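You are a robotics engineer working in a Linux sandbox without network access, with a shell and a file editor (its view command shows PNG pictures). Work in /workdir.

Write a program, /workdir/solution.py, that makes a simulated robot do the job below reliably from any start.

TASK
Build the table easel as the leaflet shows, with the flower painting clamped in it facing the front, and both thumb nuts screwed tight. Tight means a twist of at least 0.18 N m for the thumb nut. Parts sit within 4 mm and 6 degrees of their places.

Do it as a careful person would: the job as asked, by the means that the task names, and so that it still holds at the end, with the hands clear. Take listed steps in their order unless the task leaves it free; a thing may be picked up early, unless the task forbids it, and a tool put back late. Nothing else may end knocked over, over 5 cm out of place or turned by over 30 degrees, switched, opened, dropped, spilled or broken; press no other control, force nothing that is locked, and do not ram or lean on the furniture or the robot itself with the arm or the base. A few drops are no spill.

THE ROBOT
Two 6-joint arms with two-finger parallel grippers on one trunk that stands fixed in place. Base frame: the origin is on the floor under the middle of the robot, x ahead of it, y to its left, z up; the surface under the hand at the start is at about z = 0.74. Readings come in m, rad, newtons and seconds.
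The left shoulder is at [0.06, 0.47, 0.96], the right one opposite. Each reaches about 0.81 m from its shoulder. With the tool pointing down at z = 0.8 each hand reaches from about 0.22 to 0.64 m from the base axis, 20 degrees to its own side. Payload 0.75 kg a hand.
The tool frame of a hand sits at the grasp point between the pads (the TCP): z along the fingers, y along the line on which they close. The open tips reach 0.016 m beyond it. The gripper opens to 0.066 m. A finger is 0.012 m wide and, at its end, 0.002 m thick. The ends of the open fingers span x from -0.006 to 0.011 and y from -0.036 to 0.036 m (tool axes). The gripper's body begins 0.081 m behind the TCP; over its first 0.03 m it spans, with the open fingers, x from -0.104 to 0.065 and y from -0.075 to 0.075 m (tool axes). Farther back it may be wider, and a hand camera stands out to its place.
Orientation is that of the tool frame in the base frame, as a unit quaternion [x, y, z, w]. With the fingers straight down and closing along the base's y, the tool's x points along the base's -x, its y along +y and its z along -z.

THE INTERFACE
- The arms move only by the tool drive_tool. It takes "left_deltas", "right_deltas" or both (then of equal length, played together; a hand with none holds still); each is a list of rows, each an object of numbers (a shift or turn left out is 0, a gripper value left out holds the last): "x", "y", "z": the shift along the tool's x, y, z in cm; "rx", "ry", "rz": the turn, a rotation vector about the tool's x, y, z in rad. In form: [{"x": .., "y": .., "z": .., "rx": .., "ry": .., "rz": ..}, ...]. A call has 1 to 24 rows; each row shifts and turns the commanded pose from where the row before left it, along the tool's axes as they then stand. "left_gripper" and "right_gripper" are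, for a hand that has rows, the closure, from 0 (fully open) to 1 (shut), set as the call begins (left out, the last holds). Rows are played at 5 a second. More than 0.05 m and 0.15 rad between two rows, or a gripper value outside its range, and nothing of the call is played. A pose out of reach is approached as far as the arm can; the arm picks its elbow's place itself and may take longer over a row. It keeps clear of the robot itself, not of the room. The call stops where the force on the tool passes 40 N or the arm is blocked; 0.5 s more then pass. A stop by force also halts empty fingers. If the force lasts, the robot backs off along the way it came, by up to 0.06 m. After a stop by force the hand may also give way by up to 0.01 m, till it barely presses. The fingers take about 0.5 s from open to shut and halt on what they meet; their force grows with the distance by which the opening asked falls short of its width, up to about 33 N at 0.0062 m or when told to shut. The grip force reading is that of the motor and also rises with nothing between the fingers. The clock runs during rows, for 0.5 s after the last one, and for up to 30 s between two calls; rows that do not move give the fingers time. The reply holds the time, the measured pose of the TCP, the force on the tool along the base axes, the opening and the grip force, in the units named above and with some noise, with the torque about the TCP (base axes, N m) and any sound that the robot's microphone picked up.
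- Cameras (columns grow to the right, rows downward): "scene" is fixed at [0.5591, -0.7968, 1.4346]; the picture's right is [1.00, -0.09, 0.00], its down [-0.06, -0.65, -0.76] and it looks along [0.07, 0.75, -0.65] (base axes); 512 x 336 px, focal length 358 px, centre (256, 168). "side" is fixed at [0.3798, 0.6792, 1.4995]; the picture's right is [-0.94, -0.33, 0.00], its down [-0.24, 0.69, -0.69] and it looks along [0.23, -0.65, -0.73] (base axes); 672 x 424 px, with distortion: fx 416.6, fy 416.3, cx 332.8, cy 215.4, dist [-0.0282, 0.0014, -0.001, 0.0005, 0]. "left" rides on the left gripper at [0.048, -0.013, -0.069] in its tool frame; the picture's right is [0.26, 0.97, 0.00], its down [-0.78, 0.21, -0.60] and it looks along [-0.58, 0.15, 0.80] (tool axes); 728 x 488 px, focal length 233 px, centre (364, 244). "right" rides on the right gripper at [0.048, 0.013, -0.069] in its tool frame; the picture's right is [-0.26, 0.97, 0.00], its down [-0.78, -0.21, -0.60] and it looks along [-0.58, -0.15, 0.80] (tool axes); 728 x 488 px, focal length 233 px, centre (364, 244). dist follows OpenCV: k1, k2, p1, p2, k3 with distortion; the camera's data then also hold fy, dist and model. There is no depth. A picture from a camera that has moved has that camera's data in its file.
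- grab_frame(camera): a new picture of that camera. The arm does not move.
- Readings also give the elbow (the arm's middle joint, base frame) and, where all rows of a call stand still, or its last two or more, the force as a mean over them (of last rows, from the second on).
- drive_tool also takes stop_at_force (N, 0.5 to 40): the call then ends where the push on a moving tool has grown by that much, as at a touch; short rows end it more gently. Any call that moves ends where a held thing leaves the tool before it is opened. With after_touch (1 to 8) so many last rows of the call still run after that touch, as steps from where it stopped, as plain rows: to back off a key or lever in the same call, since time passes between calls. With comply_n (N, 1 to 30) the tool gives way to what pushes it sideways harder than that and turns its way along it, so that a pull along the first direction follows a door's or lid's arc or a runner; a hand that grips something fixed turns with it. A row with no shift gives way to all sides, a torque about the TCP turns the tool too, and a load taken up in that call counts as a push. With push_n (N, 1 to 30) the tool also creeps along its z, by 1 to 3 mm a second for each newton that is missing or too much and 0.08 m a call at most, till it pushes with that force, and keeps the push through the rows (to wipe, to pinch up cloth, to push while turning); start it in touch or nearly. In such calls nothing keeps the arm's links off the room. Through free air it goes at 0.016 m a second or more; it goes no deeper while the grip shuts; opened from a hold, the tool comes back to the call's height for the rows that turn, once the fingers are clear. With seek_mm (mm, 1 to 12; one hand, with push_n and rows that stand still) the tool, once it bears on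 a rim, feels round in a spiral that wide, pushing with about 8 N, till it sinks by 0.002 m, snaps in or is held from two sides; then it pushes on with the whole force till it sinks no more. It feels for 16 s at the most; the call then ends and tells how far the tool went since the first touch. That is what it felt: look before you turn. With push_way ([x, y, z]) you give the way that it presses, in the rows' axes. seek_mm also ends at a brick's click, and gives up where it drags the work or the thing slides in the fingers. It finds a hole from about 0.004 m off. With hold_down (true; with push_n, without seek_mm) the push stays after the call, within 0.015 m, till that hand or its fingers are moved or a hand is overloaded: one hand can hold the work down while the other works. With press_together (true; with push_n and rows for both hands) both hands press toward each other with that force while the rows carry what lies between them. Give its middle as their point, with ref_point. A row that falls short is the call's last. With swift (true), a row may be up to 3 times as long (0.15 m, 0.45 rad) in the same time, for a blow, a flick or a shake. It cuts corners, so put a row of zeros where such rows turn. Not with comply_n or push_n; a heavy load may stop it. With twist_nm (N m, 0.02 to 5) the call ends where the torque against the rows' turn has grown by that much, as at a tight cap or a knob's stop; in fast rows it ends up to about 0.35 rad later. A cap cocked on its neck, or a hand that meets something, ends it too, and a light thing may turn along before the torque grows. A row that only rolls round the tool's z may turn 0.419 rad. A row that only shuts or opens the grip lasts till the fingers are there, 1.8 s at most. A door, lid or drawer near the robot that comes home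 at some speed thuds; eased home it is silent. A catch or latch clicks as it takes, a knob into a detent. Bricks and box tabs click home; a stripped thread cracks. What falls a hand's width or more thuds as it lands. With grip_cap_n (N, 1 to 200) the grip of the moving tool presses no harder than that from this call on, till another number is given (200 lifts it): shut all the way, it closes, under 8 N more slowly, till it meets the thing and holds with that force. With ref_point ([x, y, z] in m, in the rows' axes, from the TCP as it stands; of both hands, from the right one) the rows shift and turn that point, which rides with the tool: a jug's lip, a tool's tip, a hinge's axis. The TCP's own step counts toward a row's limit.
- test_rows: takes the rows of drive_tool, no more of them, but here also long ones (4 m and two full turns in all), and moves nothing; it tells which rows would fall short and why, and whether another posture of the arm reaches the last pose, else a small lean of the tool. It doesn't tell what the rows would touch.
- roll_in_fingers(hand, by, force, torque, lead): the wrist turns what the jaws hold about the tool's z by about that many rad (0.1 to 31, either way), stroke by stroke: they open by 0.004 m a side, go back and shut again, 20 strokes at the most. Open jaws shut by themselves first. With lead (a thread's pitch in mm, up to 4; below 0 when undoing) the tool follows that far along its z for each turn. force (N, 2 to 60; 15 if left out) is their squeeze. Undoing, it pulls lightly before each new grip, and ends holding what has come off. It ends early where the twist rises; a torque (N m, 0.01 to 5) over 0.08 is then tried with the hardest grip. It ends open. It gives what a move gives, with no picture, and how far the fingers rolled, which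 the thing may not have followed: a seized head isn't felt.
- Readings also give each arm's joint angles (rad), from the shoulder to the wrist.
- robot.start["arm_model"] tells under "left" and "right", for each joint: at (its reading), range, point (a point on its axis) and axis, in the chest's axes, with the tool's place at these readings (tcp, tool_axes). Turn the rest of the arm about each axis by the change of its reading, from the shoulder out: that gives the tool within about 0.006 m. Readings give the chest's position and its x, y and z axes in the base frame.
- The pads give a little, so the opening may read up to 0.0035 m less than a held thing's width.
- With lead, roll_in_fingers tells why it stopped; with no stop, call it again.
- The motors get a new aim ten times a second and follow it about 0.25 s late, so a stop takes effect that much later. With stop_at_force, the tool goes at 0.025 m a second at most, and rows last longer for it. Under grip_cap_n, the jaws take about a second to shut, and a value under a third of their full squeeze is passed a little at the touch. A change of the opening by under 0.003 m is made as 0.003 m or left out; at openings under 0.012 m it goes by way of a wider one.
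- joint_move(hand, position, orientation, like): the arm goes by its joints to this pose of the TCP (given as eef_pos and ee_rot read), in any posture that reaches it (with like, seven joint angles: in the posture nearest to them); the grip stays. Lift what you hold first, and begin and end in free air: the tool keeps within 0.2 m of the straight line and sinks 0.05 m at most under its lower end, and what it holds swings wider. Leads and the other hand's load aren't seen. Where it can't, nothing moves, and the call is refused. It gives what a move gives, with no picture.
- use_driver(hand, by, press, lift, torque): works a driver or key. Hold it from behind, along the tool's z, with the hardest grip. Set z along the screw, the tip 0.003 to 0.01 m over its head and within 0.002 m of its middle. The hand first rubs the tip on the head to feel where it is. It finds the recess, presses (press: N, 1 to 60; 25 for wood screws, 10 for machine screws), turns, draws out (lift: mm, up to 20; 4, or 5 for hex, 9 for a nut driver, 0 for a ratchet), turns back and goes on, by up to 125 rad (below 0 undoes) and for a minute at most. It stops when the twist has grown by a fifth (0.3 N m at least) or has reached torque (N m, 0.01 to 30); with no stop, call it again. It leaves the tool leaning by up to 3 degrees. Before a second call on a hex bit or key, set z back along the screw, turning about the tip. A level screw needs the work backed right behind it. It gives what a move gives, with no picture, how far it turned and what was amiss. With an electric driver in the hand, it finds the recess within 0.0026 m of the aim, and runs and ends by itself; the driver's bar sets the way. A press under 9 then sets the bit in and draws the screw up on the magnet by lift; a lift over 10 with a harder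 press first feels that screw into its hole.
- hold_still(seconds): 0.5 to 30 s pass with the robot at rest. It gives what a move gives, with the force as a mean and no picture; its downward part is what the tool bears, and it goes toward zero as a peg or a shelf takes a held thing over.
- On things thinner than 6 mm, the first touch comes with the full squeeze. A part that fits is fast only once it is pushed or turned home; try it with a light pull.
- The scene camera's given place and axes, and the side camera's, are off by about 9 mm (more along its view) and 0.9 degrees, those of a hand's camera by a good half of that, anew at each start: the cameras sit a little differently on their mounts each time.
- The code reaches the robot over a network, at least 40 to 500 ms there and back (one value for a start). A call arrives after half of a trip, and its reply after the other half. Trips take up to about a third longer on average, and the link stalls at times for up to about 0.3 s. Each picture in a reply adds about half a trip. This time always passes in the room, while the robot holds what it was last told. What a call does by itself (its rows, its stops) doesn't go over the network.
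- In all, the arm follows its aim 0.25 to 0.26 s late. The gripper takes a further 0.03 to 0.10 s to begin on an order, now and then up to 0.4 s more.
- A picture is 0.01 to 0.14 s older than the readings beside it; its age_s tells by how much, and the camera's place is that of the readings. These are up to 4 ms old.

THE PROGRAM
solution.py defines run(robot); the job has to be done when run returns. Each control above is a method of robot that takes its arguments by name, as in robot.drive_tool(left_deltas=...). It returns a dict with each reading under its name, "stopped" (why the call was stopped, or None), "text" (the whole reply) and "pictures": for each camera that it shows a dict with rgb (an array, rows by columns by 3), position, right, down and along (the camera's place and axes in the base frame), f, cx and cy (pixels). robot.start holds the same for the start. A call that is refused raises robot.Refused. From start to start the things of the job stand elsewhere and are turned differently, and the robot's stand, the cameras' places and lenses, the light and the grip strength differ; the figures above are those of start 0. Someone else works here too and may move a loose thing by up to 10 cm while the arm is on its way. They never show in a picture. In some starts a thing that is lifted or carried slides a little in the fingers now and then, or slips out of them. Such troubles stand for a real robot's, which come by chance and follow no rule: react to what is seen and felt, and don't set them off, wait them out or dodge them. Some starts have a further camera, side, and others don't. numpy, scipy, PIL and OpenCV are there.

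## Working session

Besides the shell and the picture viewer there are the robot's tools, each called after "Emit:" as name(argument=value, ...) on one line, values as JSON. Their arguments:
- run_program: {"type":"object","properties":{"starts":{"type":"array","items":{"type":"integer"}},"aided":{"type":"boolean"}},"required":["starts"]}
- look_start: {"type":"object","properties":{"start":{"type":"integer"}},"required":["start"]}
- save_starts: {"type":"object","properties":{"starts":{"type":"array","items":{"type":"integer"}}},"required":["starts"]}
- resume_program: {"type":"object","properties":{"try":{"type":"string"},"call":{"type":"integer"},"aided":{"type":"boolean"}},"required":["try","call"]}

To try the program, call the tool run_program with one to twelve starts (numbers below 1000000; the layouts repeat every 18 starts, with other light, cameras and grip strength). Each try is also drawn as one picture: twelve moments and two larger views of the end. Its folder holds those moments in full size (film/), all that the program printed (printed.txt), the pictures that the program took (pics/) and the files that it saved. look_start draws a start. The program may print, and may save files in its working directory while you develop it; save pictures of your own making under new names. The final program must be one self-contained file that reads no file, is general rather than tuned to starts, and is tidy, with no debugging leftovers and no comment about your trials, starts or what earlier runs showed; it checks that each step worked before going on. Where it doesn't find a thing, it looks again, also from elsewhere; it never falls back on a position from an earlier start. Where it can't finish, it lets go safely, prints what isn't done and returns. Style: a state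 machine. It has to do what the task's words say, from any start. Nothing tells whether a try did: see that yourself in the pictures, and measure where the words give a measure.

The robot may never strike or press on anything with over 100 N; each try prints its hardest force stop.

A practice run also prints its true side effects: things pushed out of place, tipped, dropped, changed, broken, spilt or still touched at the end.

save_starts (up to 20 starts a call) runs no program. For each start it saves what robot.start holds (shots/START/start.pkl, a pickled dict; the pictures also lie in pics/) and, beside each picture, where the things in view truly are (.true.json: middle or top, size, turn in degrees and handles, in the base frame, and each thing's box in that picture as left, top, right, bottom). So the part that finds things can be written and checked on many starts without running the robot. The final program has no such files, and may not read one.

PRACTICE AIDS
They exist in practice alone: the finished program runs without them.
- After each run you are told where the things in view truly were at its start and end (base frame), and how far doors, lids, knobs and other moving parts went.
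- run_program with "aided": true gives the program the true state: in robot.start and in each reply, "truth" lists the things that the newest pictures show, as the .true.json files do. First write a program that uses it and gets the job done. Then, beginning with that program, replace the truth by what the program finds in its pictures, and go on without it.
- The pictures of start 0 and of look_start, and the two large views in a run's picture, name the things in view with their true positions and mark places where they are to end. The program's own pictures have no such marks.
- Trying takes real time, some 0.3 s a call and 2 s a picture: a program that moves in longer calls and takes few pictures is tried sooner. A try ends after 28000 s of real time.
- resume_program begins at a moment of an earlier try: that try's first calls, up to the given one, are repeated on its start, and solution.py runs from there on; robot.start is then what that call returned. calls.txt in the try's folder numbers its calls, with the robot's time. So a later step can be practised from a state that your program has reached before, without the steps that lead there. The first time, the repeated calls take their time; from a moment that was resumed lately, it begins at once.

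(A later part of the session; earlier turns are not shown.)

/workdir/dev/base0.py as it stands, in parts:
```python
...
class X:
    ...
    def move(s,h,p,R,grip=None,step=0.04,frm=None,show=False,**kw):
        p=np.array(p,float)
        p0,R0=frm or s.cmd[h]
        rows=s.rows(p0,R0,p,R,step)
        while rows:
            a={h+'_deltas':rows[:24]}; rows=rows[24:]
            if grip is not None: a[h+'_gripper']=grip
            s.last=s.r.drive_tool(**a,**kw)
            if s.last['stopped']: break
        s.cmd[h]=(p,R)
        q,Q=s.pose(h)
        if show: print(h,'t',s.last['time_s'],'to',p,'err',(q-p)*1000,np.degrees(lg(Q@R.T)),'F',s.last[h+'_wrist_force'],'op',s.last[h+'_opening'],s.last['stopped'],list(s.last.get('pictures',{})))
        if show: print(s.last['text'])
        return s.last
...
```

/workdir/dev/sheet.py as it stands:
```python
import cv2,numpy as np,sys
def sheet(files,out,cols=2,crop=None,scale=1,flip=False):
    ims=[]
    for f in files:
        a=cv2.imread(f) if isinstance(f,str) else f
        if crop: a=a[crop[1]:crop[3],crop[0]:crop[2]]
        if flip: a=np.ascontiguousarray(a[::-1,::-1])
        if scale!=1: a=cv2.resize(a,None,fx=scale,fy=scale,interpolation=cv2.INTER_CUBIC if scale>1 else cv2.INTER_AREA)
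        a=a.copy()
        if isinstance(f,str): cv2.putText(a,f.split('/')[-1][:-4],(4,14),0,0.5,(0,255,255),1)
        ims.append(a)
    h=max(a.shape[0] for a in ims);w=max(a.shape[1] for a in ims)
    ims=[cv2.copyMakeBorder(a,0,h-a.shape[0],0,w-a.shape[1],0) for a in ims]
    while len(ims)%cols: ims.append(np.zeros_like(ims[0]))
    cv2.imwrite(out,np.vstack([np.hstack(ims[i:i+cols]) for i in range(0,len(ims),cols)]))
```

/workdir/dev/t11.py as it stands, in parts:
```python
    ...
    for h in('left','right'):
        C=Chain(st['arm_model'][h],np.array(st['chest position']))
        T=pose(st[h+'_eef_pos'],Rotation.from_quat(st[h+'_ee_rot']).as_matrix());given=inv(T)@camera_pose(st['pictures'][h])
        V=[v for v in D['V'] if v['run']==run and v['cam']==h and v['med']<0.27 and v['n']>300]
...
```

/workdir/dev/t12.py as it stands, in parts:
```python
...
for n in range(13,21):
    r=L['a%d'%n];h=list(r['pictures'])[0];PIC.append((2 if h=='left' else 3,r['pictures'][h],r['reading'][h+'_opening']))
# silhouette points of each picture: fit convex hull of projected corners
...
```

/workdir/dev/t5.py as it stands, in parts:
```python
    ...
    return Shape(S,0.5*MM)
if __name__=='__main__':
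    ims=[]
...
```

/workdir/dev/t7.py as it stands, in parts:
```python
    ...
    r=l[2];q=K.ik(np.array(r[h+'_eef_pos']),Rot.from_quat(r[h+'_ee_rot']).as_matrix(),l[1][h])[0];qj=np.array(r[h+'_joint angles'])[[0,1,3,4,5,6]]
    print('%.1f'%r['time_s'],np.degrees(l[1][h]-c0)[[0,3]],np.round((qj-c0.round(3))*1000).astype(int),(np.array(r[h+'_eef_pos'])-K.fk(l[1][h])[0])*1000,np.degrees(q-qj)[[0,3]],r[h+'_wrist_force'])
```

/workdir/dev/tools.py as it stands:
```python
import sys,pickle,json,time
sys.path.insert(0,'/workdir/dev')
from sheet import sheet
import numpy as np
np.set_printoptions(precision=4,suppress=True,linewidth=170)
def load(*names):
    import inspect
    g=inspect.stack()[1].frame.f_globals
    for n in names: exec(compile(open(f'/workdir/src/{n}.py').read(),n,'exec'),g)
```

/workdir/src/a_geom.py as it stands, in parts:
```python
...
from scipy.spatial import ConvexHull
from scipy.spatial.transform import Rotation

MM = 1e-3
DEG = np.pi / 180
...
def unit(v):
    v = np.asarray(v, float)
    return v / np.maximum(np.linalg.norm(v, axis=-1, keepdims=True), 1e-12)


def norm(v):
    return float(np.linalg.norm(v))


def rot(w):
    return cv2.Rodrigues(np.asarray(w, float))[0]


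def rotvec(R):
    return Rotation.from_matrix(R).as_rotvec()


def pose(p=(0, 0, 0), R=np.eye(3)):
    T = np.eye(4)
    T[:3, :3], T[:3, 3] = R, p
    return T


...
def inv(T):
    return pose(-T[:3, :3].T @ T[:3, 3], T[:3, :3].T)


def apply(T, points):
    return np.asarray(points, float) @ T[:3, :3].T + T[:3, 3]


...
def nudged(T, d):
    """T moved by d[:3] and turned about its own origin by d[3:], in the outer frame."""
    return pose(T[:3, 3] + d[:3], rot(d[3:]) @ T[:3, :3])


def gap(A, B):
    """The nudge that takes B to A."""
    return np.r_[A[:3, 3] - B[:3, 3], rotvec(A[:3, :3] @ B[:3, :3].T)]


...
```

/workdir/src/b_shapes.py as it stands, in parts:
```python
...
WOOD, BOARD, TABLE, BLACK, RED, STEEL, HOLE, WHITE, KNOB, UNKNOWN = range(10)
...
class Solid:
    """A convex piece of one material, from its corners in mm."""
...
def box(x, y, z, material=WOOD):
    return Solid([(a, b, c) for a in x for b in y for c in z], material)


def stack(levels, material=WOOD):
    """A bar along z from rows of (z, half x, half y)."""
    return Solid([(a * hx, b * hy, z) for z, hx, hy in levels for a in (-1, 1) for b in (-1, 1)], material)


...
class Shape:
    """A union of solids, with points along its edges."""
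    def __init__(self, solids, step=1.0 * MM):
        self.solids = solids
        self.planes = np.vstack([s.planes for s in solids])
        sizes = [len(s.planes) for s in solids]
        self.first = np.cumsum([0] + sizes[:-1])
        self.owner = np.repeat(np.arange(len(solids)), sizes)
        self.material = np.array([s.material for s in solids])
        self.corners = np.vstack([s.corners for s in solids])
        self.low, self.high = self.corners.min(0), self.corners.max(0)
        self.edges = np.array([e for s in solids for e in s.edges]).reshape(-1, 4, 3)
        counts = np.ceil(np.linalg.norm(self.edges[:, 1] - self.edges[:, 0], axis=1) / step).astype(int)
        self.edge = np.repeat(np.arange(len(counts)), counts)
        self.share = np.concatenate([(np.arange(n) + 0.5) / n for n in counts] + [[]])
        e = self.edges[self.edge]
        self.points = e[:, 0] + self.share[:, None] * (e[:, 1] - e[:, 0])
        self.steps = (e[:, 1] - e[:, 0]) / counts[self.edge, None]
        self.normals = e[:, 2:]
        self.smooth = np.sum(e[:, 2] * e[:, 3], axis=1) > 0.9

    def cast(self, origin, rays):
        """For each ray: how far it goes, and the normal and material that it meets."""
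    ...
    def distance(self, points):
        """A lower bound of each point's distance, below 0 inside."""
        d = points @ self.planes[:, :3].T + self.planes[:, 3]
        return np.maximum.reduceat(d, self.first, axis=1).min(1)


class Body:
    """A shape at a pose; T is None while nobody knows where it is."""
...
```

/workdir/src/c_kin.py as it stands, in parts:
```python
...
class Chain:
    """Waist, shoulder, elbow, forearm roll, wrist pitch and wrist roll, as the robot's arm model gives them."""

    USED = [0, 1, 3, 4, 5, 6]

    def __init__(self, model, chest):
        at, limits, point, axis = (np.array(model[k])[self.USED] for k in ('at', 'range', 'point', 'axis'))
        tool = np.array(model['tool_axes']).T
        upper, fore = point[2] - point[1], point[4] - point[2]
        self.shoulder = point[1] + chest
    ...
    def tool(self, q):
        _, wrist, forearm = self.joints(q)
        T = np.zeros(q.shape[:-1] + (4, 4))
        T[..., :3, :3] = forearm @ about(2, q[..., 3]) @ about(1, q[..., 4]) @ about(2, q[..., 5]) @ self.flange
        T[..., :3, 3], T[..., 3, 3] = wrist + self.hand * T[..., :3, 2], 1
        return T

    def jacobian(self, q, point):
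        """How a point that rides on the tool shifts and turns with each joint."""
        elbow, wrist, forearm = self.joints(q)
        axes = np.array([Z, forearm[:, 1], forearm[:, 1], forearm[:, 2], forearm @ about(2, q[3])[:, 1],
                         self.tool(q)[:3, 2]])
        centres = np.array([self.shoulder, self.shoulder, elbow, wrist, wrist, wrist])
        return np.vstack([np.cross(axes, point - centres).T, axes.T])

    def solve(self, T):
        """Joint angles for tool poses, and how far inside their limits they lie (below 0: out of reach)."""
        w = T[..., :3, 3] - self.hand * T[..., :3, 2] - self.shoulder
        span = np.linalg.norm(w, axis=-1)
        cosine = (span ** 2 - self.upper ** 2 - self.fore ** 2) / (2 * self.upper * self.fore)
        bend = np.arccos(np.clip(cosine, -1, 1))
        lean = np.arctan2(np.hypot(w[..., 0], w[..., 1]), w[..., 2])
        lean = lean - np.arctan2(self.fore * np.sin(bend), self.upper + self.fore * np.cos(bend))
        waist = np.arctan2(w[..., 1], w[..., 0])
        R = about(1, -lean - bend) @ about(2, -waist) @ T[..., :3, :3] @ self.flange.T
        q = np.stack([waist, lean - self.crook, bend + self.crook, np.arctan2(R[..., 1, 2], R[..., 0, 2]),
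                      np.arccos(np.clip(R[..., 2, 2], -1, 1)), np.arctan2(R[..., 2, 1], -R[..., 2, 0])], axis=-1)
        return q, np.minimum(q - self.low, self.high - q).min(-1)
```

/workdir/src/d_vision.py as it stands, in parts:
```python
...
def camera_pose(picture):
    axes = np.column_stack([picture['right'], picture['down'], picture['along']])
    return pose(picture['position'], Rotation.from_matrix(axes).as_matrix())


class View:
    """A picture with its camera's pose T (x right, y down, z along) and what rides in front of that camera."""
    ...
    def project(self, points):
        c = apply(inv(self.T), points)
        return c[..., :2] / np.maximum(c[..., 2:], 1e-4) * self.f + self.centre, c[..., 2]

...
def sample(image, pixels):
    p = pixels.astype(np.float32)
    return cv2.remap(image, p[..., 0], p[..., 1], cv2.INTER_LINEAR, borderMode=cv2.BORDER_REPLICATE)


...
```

View /workdir/v/a.png

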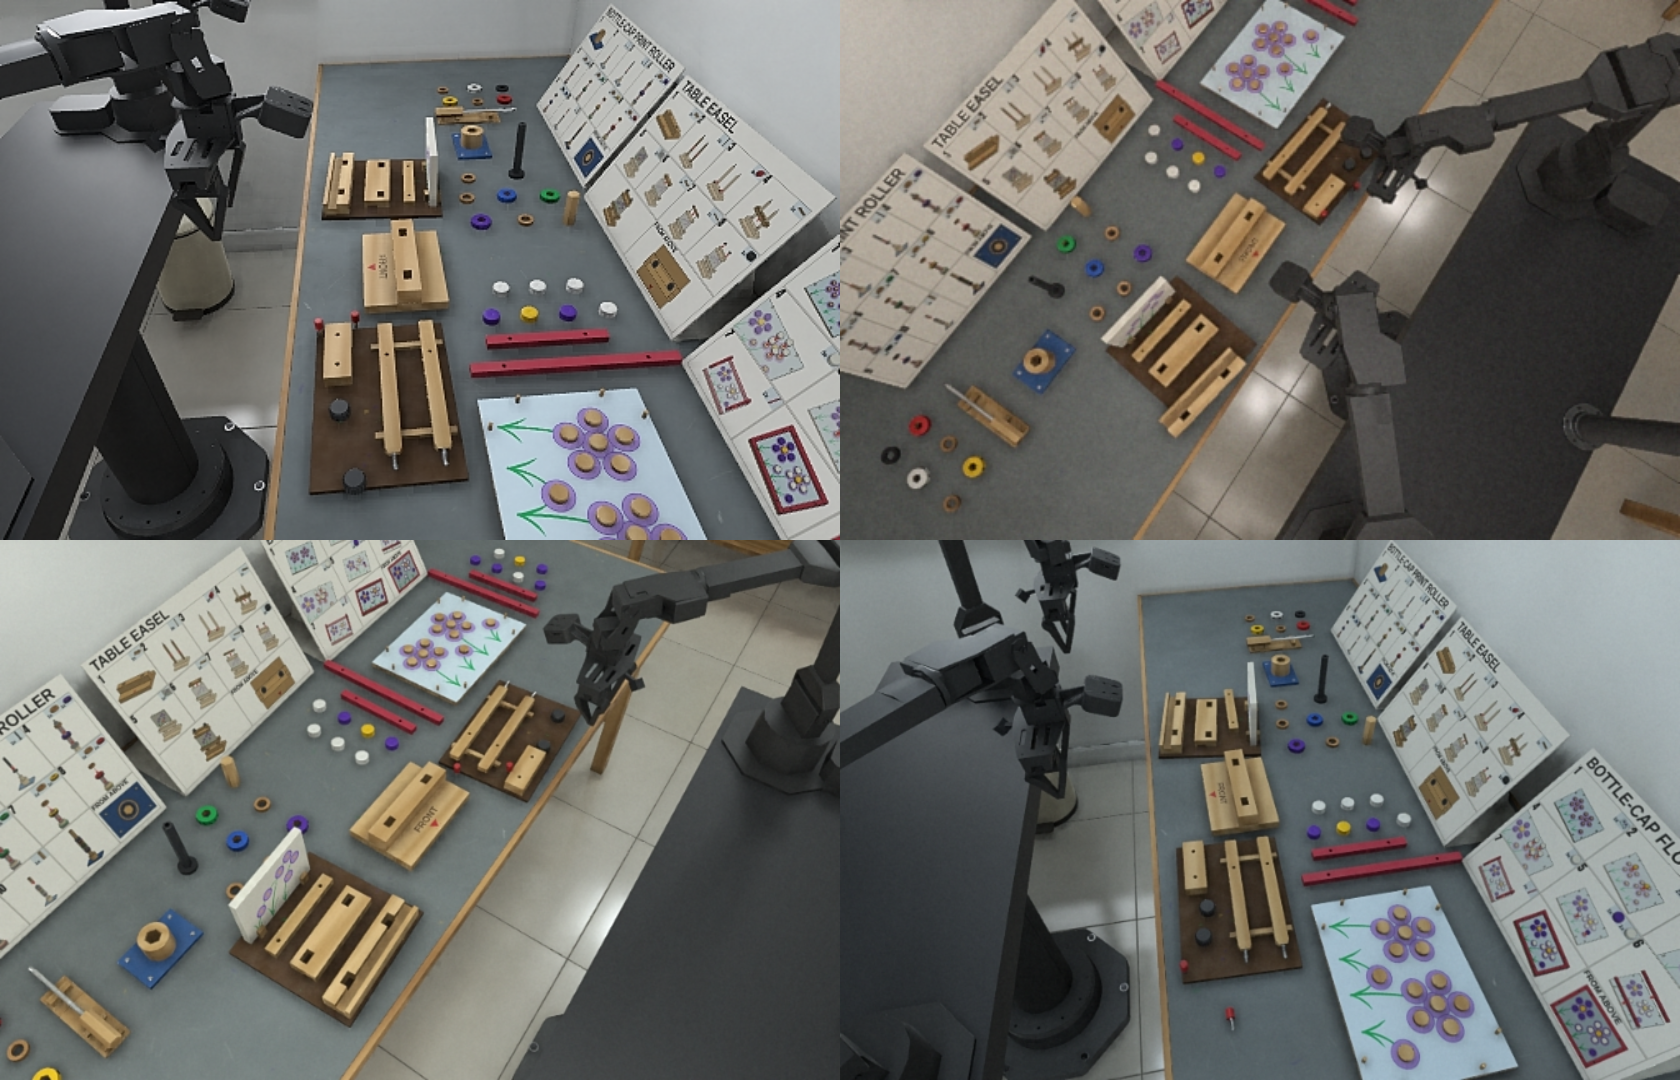

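```bash
cd /workdir
cat > src/e_arm.py <<'EOF'


# ---------------------------------------------------------------- the arms

class Trouble(Exception):
    """A step did not work; the text says what was seen."""


def finger_shape(side):
    tip = [(x, y, 15.95) for x in (-1.23, 8.54) for y in (-0.08, 1.8)]
    wedge = tip + [(-17.8, 4.5, -30), (-17.8, 14, -30), (17.7, 3.6, -30), (17.7, 21.9, -30)]
    root = [(x, y, z) for z, xs, ys in ((-22, (-15, 17), (2.5, 21)), (-36, (-21, 31), (3, 27)),
                                        (-58, (-27, 37), (3, 29)), (-76, (-20, 28), (0, 28))) for x in xs for y in ys]
    return Shape([Solid(np.array(wedge) * [1, side, 1], BLACK), Solid(np.array(root) * [1, side, 1], BLACK, False)])


def balls(*groups):
    """Rows of (x, y, z, radius) in metres from groups of (xs, ys, zs, radius) in mm."""
    return np.array([(x, y, z, r) for xs, ys, zs, r in groups for x in xs for y in ys for z in zs]) * MM


FINGERS = {side: finger_shape(side) for side in (-1, 1)}
HOUSING = Shape([Solid([(a, b, c) for a in x for b in y for c in z], BLACK, False) for x, y, z in (
    ((-20, 27), (-75, 75), (-100, -76)), ((-36, 25), (-30, 30), (-230, -100)), ((-106, -20), (-22, 22), (-130, -88)),
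    ((27, 65), (-26, 26), (-88, -70)))])
FINGER_BALLS = balls(((-0.5, 3.7, 8), (1.2,), (14.6,), 1.4), ((-2, 3.5, 8.5), (2.8,), (9,), 2.3),
                     ((-3.5, 3, 8.5), (4.7,), (1,), 3.4), ((-6, 2, 9), (7,), (-8,), 4.8),
                     ((-8, 1, 10), (9.5,), (-19,), 6.4), ((-11, 2, 15), (13,), (-31,), 9),
                     ((-13, 5, 23), (15,), (-46,), 12), ((-13, 5, 22), (15,), (-64,), 13))
HOUSING_BALLS = balls(((-7, 14), (-62, -37, -12, 12, 37, 62), (-88,), 15), ((-8,), (-15, 15), (-117,), 28),
                      ((-86, -60), (-6, 6), (-109,), 24), ((36, 54), (-15, 15), (-79,), 13),
                      ((0,), (0,), (-160, -200), 42))
FURNITURE = [Body('the robot', Shape([box((-300, 205), (-650, 650), (0, 840))]), np.eye(4))]
PLAY = np.array([0.33, 0.65, 0.38, 0.25, 0.25, 0.3]) * DEG
JERK = np.array([0.07, 0.09, 0.09, 0.12, 0.12, 0.14]) * DEG
SUBSETS = [np.flatnonzero([n >> j & 1 for j in range(6)]) for n in range(1, 64)]
FULL_OPENING = 66 * MM


class Arm:
    """One arm in true joint angles q: readings plus the offsets that calibration finds.

    A joint moves only while its aim leads it by its sag plus or minus its play; both are learnt on the way.
    """

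    def __init__(self, side, robot, world):
        start = robot.start
        self.side, self.robot, self.world, self.other = side, robot, world, None
        self.chain = Chain(start['arm_model'][side], np.array(start['chest position']))
        self.offset, self.gain = np.zeros(6), np.ones(3)
        self.given_mount = self.mount = inv(self.read_pose(start)) @ camera_pose(start['pictures'][side])
        self.read(start)
        self.aim, self.asked = self.read_pose(start), self.opening
        self.lead = np.c_[np.zeros(6), PLAY]
        self.doubt = np.tile(np.diag([0.4 * DEG, 0.1 * DEG]) ** 2, (6, 1, 1))
        self.held = self.grip = None

    def read_pose(self, reply):
        return pose(reply[self.side + '_eef_pos'], Rotation.from_quat(reply[self.side + '_ee_rot']).as_matrix())

    def read(self, reply):
        self.reading = self.chain.solve(self.read_pose(reply))[0]
        self.opening = reply[self.side + '_opening']
        self.force, self.torque = (np.array(reply[self.side + k]) for k in ('_wrist_force', '_wrist_torque'))
        if getattr(self, 'held', None):
            self.held.T = self.T @ self.grip

    @property
    def q(self):
        return self.reading + self.offset

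    @property
    def T(self):
        return self.chain.tool(self.q)

    def hold(self, body):
        self.held, self.grip = body, body and inv(self.T) @ body.T

    def gripper(self, T):
        fingers = [Body('finger', FINGERS[s], T @ pose(s * Y * self.opening / 2)) for s in (-1, 1)]
        return fingers + [Body('housing', HOUSING, T)]

    def view(self):
        picture = self.robot.grab_frame(camera=self.side)['pictures'][self.side]
        self.reading = self.chain.solve(camera_pose(picture) @ inv(self.given_mount))[0]
        if self.held:
            self.held.T = self.T @ self.grip
        view = View(picture, self.T @ self.mount, self.gain)
        view.riders, view.others = self.gripper(inv(self.mount))[:2], self.other.gripper(self.other.T)
        view.reading, view.arm = self.reading, self
        return view

    # ---- moving

    def send(self, aims, **options):
        """Play poses as rows. Says whether all were played."""
        rows = []
        for T in aims:
            step = inv(self.aim) @ T
            shift, spin = step[:3, 3], rotvec(step[:3, :3])
            count = int(max(norm(shift) / 0.048, norm(spin) / 0.145)) + 1
            for k in range(count):
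                row = np.r_[100 * shift @ rot(spin * k / count), spin] / count
                rows.append(dict(zip(('x', 'y', 'z', 'rx', 'ry', 'rz'), map(float, row))))
            self.aim = T
        options[self.side + '_gripper'] = float(np.clip(1 - self.asked / FULL_OPENING, 0, 1))
        for k in range(0, len(rows), 24):
            reply = self.robot.drive_tool(**{self.side + '_deltas': rows[k:k + 24]}, **options)
            self.read(reply)
            self.other.read(reply)
            if reply['stopped'] or any('out of reach' in key for key in reply):
                self.aim, self.halt = self.read_pose(reply), reply['stopped'] or 'out of reach'
                self.doubt[:, 0, 0] += (0.4 * DEG) ** 2
                return False
        return True

    def follow(self, path, free=True, **options):
        """Go through joint angles, a row each, and end with the aim in the middle of the play."""
        path = np.vstack([self.q, path])
        steps = np.diff(path, axis=0)
        way = np.where(np.abs(steps) > 1e-5, np.sign(steps), 0)
        sag, play = self.lead.T
        aims = path[1:] - self.offset + sag + play * way
        if not self.send(self.chain.tool(np.vstack([aims, aims[-1], aims[-1], aims[-1] - play * way[-1]])), **options):
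            return False
        travel = np.abs(steps).sum(0)
        self.doubt += np.diag([1, 0.1]) * (0.02 * DEG + 0.006 * min(travel.max(), 0.6)) ** 2
        steady = (way[-1] != 0) & ((np.abs(steps[-2:].sum(0)) > 0.3 * DEG) | (len(steps) == 1))
        for j in np.flatnonzero(steady & free):
            h = np.array([1, way[-1, j]])
            gain = self.doubt[j] @ h / (h @ self.doubt[j] @ h + (1.3 * JERK[j]) ** 2)
            self.lead[j] += gain * np.clip(path[-1, j] - self.q[j], -1.5 * DEG, 1.5 * DEG)
            self.lead[j, 1] = np.clip(self.lead[j, 1], 0.5 * PLAY[j], 1.8 * PLAY[j])
            self.doubt[j] -= np.outer(gain, h @ self.doubt[j])
        return True

    def straight(self, A, B, step=10 * MM, pivot=None):
        """Joint angles along the straight way from pose A to pose B, or None where some are out of reach."""
        frame = pose(A[:3, 3] if pivot is None else pivot)
        d = gap(B @ inv(A) @ frame, frame)
        count = int(max(norm(d[:3]) / step, norm(d[3:]) * 0.15 / step)) + 1
        path, margin = self.chain.solve(np.array([nudged(frame, d * k / count) @ inv(frame) @ A
                                                  for k in range(count + 1)]))
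        fair = margin[1:].min() > min(margin[0], 0) - 0.06 and np.abs(np.diff(path, axis=0)).max() < 1.0
        return path[1:] if fair else None

    def slide(self, goal, step=10 * MM, free=True, pivot=None, **options):
        path = self.straight(self.T, goal, step, pivot)
        if path is None:
            raise Trouble(f'the {self.side} arm cannot reach along a straight way')
        return self.follow(path, free, **options)

    def settle(self, goal, within=(1.0, 1.0), frame=None, tries=6, free=True):
        """Bring the tool to goal, judged at a frame that rides on it, moving only the joints that help."""
        frame = goal if frame is None else frame
        weigh = np.kron(np.eye(2), frame[:3, :3].T) / (np.repeat(within, 6 // len(within)) * UNITS)[:, None]
        for left in range(tries, -1, -1):
            now = self.T @ inv(goal) @ frame
            error = weigh @ gap(frame, now)
            if norm(error) < 1 or not left:
                return norm(error) < 1
            J, best = weigh @ self.chain.jacobian(self.q, now[:3, 3]), (np.inf, None)
            for joints in SUBSETS:
                A, step = J[:, joints], np.zeros(6)
                step[joints] = np.linalg.solve(A.T @ A + np.eye(len(joints)) * 30, A.T @ error)
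                cost = norm(error - J @ step) ** 2 + 0.5 * np.sum((A * JERK[joints]) ** 2)
                if cost < best[0] and np.abs(step[joints]).min() > 0.03 * DEG:
                    best = cost, step
            if best[1] is None or not self.follow([self.q + best[1]], free):
                return False

    def set_jaws(self, opening, rows=3, **options):
        self.asked = opening
        return self.send([self.aim] * rows, **options)

    # ---- keeping clear

    def bulk(self, Q, opening=None, load=True):
        """Balls that fill the hand, the forearm and the load at joint angles Q: centres, radii."""
        half = (self.opening if opening is None else opening) / 2
        parts = [HOUSING_BALLS] + [(FINGER_BALLS + [0, half, 0, 0]) * [1, s, 1, 1] for s in (-1, 1)]
        if self.held and load:
            points = apply(self.grip, self.held.shape.hull)
            parts.append(np.c_[points, np.full(len(points), 1 * MM)])
        parts, T = np.vstack(parts), self.chain.tool(Q)
        elbow, wrist, _ = self.chain.joints(Q)
        forearm = wrist[:, None] + np.linspace(0.15, 1, 7)[:, None] * (elbow - wrist)[:, None]
        hand = parts[:, :3] @ T[:, :3, :3].transpose(0, 2, 1) + T[:, None, :3, 3]
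        return np.concatenate([hand, forearm], axis=1), np.r_[parts[:, 3], np.full(7, 38 * MM)]

    def clearance(self, Q, opening=None, ignore=(), load=True, other=True, enough=30 * MM):
        """For each row of joint angles the least distance to anything known, up to enough."""
        centres, radii = self.bulk(np.atleast_2d(Q), opening, load)
        radii = np.broadcast_to(radii, centres.shape[:2])
        least = np.minimum(centres[..., 2] - radii - TABLE_Z, enough)
        for body in self.world.known() + FURNITURE:
            if body is not self.held and body not in ignore:
                local = apply(inv(body.T), centres)
                near = np.maximum(body.shape.low - local, local - body.shape.high).max(-1) - radii < least
                least[near] = np.minimum(least[near], body.shape.distance(local[near]) - radii[near])
        if other:
            (theirs,), sizes = self.other.bulk(self.other.q[None], load=False)
            theirs, sizes = theirs[sizes > 4 * MM], sizes[sizes > 4 * MM]
            near = np.maximum(theirs.min(0) - centres, centres - theirs.max(0)).max(-1) < 0.13
            apart = (cdist(centres[near], theirs) - sizes).min(1) - radii[near]
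            least[near] = np.minimum(least[near], apart - 10 * MM)
        return least.min(1)

    def between(self, a, b, step):
        """Joint angles from a to b (b included), so close that nothing on the hand moves over step at a time."""
        count = int(norm((b - a) * [0.6, 0.6, 0.45, 0.25, 0.28, 0.14]) / step) + 1
        return a + np.linspace(0, 1, count + 1)[1:, None] * (b - a)

    def route(self, goal, room=18 * MM):
        """Corners of a way in joint angles that keeps room from everything but near its ends, or None."""
        start, dice = self.q, np.random.default_rng(1)
        ends = np.array([start, goal])
        tight, places = np.minimum(self.clearance(ends) - 1 * MM, room), self.chain.tool(ends)

        def free(a, b):
            Q = self.between(a, b, 12 * MM)
            away = cdist(self.chain.tool(Q)[:, :3, 3], places[:, :3, 3])
            return np.all(self.clearance(Q, enough=room) >= np.minimum((tight + 0.15 * away).min(1), room) - 1e-6)

        if free(start, goal):
            return [goal]
        trees = [[[start]], [[goal]]]
        for attempt in range(160):
            mine, theirs = trees[attempt % 2], trees[1 - attempt % 2]
            way = mine[0 if attempt < 12 else dice.integers(len(mine))]
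            T = self.chain.tool(way[-1])
            inward = unit((self.chain.shoulder - T[:3, 3]) * [1, 1, 0])
            weights = dice.random(3) ** 2 if attempt > 3 else np.array([1, 0.3 * (attempt // 2), 0.3])
            shift = (0.04 + 0.14 * dice.random()) * unit(weights @ [Z, -T[:3, 2], inward])
            q, margin = self.chain.solve(nudged(T, np.r_[shift, dice.normal(size=3) * 0.004 * attempt]))
            if attempt > 20 and dice.random() < 0.4:
                q, margin = way[-1] + dice.random() * (theirs[0][0] - way[-1]) * (dice.random(6) < 0.5), 1
            if margin > 0 and free(way[-1], q):
                mine.append(way + [q])
                for rest in sorted(theirs, key=lambda w: norm(w[-1] - q))[:3]:
                    if free(q, rest[-1]):
                        corners = (mine[-1] + rest[::-1])[::1 if attempt % 2 == 0 else -1]
                        for k in range(len(corners) - 2, 0, -1):
                            if free(corners[k - 1], corners[k + 1]):
                                del corners[k]
                        return corners[1:]
        return None

    def travel(self, goal):
        """Go to joint angles by a free way, easing in and out at its corners."""
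        corners = self.route(goal)
        if corners is None:
            raise Trouble(f'the {self.side} arm finds no free way')
        path = []
        for a, b in zip([self.q] + corners, corners):
            count = len(self.between(a, b, (22 if self.held else 32) * MM)) + 2
            speed = np.minimum(np.minimum(np.arange(count) + 1, count - np.arange(count)), 3)
            path.extend(a + (np.cumsum(speed) / speed.sum())[:, None] * (b - a))
        if not self.follow(path):
            raise Trouble(f'the {self.side} arm was stopped on its way: {self.halt}')
EOF
python - <<'EOF'
s=open('src/a_geom.py').read()
s=s.replace('from scipy.spatial.transform','from scipy.spatial.distance import cdist\nfrom scipy.spatial.transform')
open('src/a_geom.py','w').write(s)
s=open('src/b_shapes.py').read()
s=s.replace('''        self.smooth = np.sum(e[:, 2] * e[:, 3], axis=1) > 0.9
''','''        self.smooth = np.sum(e[:, 2] * e[:, 3], axis=1) > 0.9
        self.hull = self.points[np.unique(np.round(self.points / (10 * MM)), axis=0, return_index=True)[1]]
''')
open('src/b_shapes.py','w').write(s)
EOF
cd dev; cat > t13.py <<'EOF'
from tools import *
load('a_geom','b_shapes','c_kin','d_vision')
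D=pickle.load(open('ba1.pkl','rb'));print({k:round(v,2) for k,v in D['P'].items()})
# rectified views of the boards for measuring their fixtures
L=pickle.load(open(f'/workdir/runs/007_start25/log.pkl','rb'));L=dict(L[1:])
V=[v for v in D['V'] if v['run']=='007_start25' and v['med']<0.25]
print(D['names'],type(D['Ts']))
for v in V: print(v['name'],v['cam'],v['T'][:3,3].round(2),v['T'][:3,2].round(2),v['n'])
EOF
python t13.py
```

```text
{'plate': np.float64(20.97), 'bx0': np.float64(-14.9), 'bx1': np.float64(25.14), 'ux': np.float64(5.09), 'sy': np.float64(60.03), 'shx': np.float64(7.1), 'shy': np.float64(11.15), 'ltx': np.float64(18.09), 'lh': np.float64(26.0), 'lfl': np.float64(13.88), 'lfx': np.float64(-24.49), 'lbx': np.float64(-5.94), 'lhx': np.float64(7.45), 'lhy': np.float64(11.44), 'lx0': np.float64(-33.03), 'lsy': np.float64(60.11), 'cx0': np.float64(-33.04), 'chx': np.float64(7.38), 'chy': np.float64(11.35), 'csy': np.float64(60.1), 'cz': np.float64(6.04), 'clip': np.float64(-28.25), 'hr': np.float64(3.31), 'hsy': np.float64(60.2), 'uw': np.float64(232.21), 'ut': np.float64(6.68), 'utx': np.float64(3.62), 'uty': np.float64(7.52), 'ub': np.float64(3.05), 'ubx': np.float64(5.21), 'uby': np.float64(9.16), 'usr': np.float64(2.77), 'uh': np.float64(67.04), 'uhr': np.float64(2.87), 'cbx': np.float64(-5.78), 'cx1': np.float64(18.12), 'lfh': np.float64(26.0), 'btop': np.float64(51.0)}
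['upright', 'upright', 'ledge', 'painting', 'clamp', 'rail', 'uboard', 'base', 'rboard'] <class 'list'>
a0 left [0.29 0.43 1.12] [ 0.58  0.16 -0.8 ] 853
a1 right [ 0.38 -0.04  1.05] [ 0.59 -0.19 -0.78] 998
a2 right [ 0.38 -0.04  1.05] [ 0.59 -0.19 -0.78] 1021
a3 right [ 0.45 -0.05  0.93] [ 0.54  0.56 -0.63] 513
a4 right [0.37 0.   0.9 ] [ 0.9   0.17 -0.4 ] 1017
a5 right [ 0.4  -0.1   0.87] [ 0.61  0.78 -0.16] 734
a6 right [ 0.46 -0.15  0.88] [ 0.15  0.95 -0.27] 480
a7 right [ 0.38 -0.01  0.99] [ 0.74 -0.09 -0.66] 554
a8 right [ 0.43 -0.01  1.03] [ 0.17  0.05 -0.98] 1281
a9 right [ 0.43 -0.02  1.04] [ 0.21  0.11 -0.97] 1249
a10 right [ 0.38 -0.    1.01] [ 0.57 -0.02 -0.82] 903
a11 right [ 0.38 -0.07  0.99] [ 0.75  0.53 -0.39] 889
a12 right [ 0.45 -0.08  0.98] [ 0.06  0.87 -0.49] 573
a13 right [ 0.45 -0.04  1.03] [-0.07  0.38 -0.92] 644
a14 right [ 0.45 -0.17  1.01] [ 0.09  0.74 -0.66] 777
a15 right [ 0.4  -0.21  0.99] [ 0.61 -0.16 -0.77] 866
a16 right [ 0.41 -0.31  0.91] [ 0.58 -0.17 -0.79] 579
a17 right [ 0.41 -0.12  0.9 ] [ 0.59 -0.18 -0.79] 849
a18 right [ 0.46 -0.27  0.92] [ 0.16  0.54 -0.83] 1024
a19 right [ 0.46 -0.41  0.87] [ 0.12  0.92 -0.36] 639
a20 right [ 0.28 -0.17  0.9 ] [ 0.88 -0.13 -0.46] 758
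a21 right [ 0.3  -0.34  1.11] [ 0.58 -0.19 -0.79] 595
a22 left [0.4  0.32 1.05] [ 0.59  0.16 -0.79] 967
a23 left [0.33 0.31 0.94] [ 0.61  0.15 -0.78] 982
a24 left [0.3  0.37 0.9 ] [ 0.59  0.15 -0.79] 933
a25 left [0.38 0.38 0.92] [ 0.59  0.15 -0.79] 820
a26 left [0.39 0.26 0.92] [ 0.6   0.16 -0.79] 1089
a27 left [0.25 0.31 0.89] [ 0.94  0.13 -0.31] 1041
a28 left [0.33 0.43 1.01] [ 0.64 -0.44 -0.63] 709
a29 left [0.35 0.52 0.88] [ 0.28 -0.9  -0.34] 937
a32 left [0.5  0.56 0.9 ] [ 0.29 -0.89 -0.34] 745
a33 left [0.48 0.49 1.03] [ 0.26 -0.71 -0.66] 778
a34 left [0.51 0.38 1.06] [ 0.17 -0.55 -0.82] 995
a35 left [0.46 0.14 1.02] [ 0.54 -0.28 -0.8 ] 614
a36 left [0.44 0.13 0.91] [ 0.59 -0.15 -0.79] 680
a37 left [0.45 0.21 0.88] [ 0.29 -0.85 -0.43] 277
a38 left [0.34 0.15 0.89] [ 0.9  -0.37 -0.23] 884
a39 left [0.43 0.17 0.99] [ 0.05 -0.87 -0.49] 404
a40 left [0.46 0.13 1.04] [-0.08 -0.38 -0.92] 466
a41 left [0.39 0.17 0.97] [ 0.65 -0.75 -0.13] 502
a42 left [0.38 0.09 1.02] [ 0.75  0.08 -0.65] 590
a43 left [0.43 0.1  1.04] [ 0.15 -0.05 -0.99] 1125
a44 left [0.34 0.2  1.05] [ 0.8  -0.06 -0.6 ] 1137
a45 left [0.34 0.28 1.13] [ 0.6   0.16 -0.78] 1063
```

```bash
cd /workdir/dev; cat > t14.py <<'EOF'
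from tools import *
load('a_geom','b_shapes','c_kin','d_vision')
D=pickle.load(open('ba1.pkl','rb'))
L=dict(pickle.load(open(f'/workdir/runs/007_start25/log.pkl','rb'))[1:])
V={v['name']:View(L[v['name']]['pictures'][v['cam']],v['T'],np.ones(3)) for v in D['V'] if v['run']=='007_start25'}
def rect(n,T,z,xr=(-130,130),yr=(-150,150),s=2.3):
    v=V[n];x,y=np.meshgrid(np.arange(*xr,1/s),np.arange(*yr,1/s))
    im=sample(v.rgb[:,:,::-1].copy(),v.project(apply(T,np.stack([x,y,x*0+z],-1)*MM))[0])
    for a in range(-200,200,10):
        for b in range(-200,200,10):
            cv2.circle(im,(int((a-xr[0])*s),int((b-yr[0])*s)),2 if a%50==0 and b%50==0 else 1,(0,0,255) if a==0 or b==0 else (255,128,0),-1)
    cv2.putText(im,f'{n} z{z}',(5,15),0,0.5,(0,0,255));return im
U,R=D['Ts'][6],D['Ts'][8]
for n,T in zip(D['names'],D['Ts']): print(n,(inv(U if n in('upright','uboard') else R)@T)[:3,3]*1000)
if __name__=='__main__': sheet([rect('a18',U,16),rect('a20',U,28),rect('a21',U,28),rect('a34',R,28),rect('a22',R,28),rect('a33',R,28)],'/workdir/v/a.png',cols=3)
EOF
python t14.py
```

```text
upright [  8.1824 127.233   23.022 ]
upright [ 72.1653 127.2303  23.022 ]
ledge [-84.0803   0.0946   8.0216]
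painting [104.9819  -0.0183   8.012 ]
clamp [-2.876   0.0179  8.0123]
rail [56.3008 -0.0438  8.0115]
uboard [0. 0. 0.]
base [  60.4957 -284.3873    0.0025]
rboard [0. 0. 0.]
```

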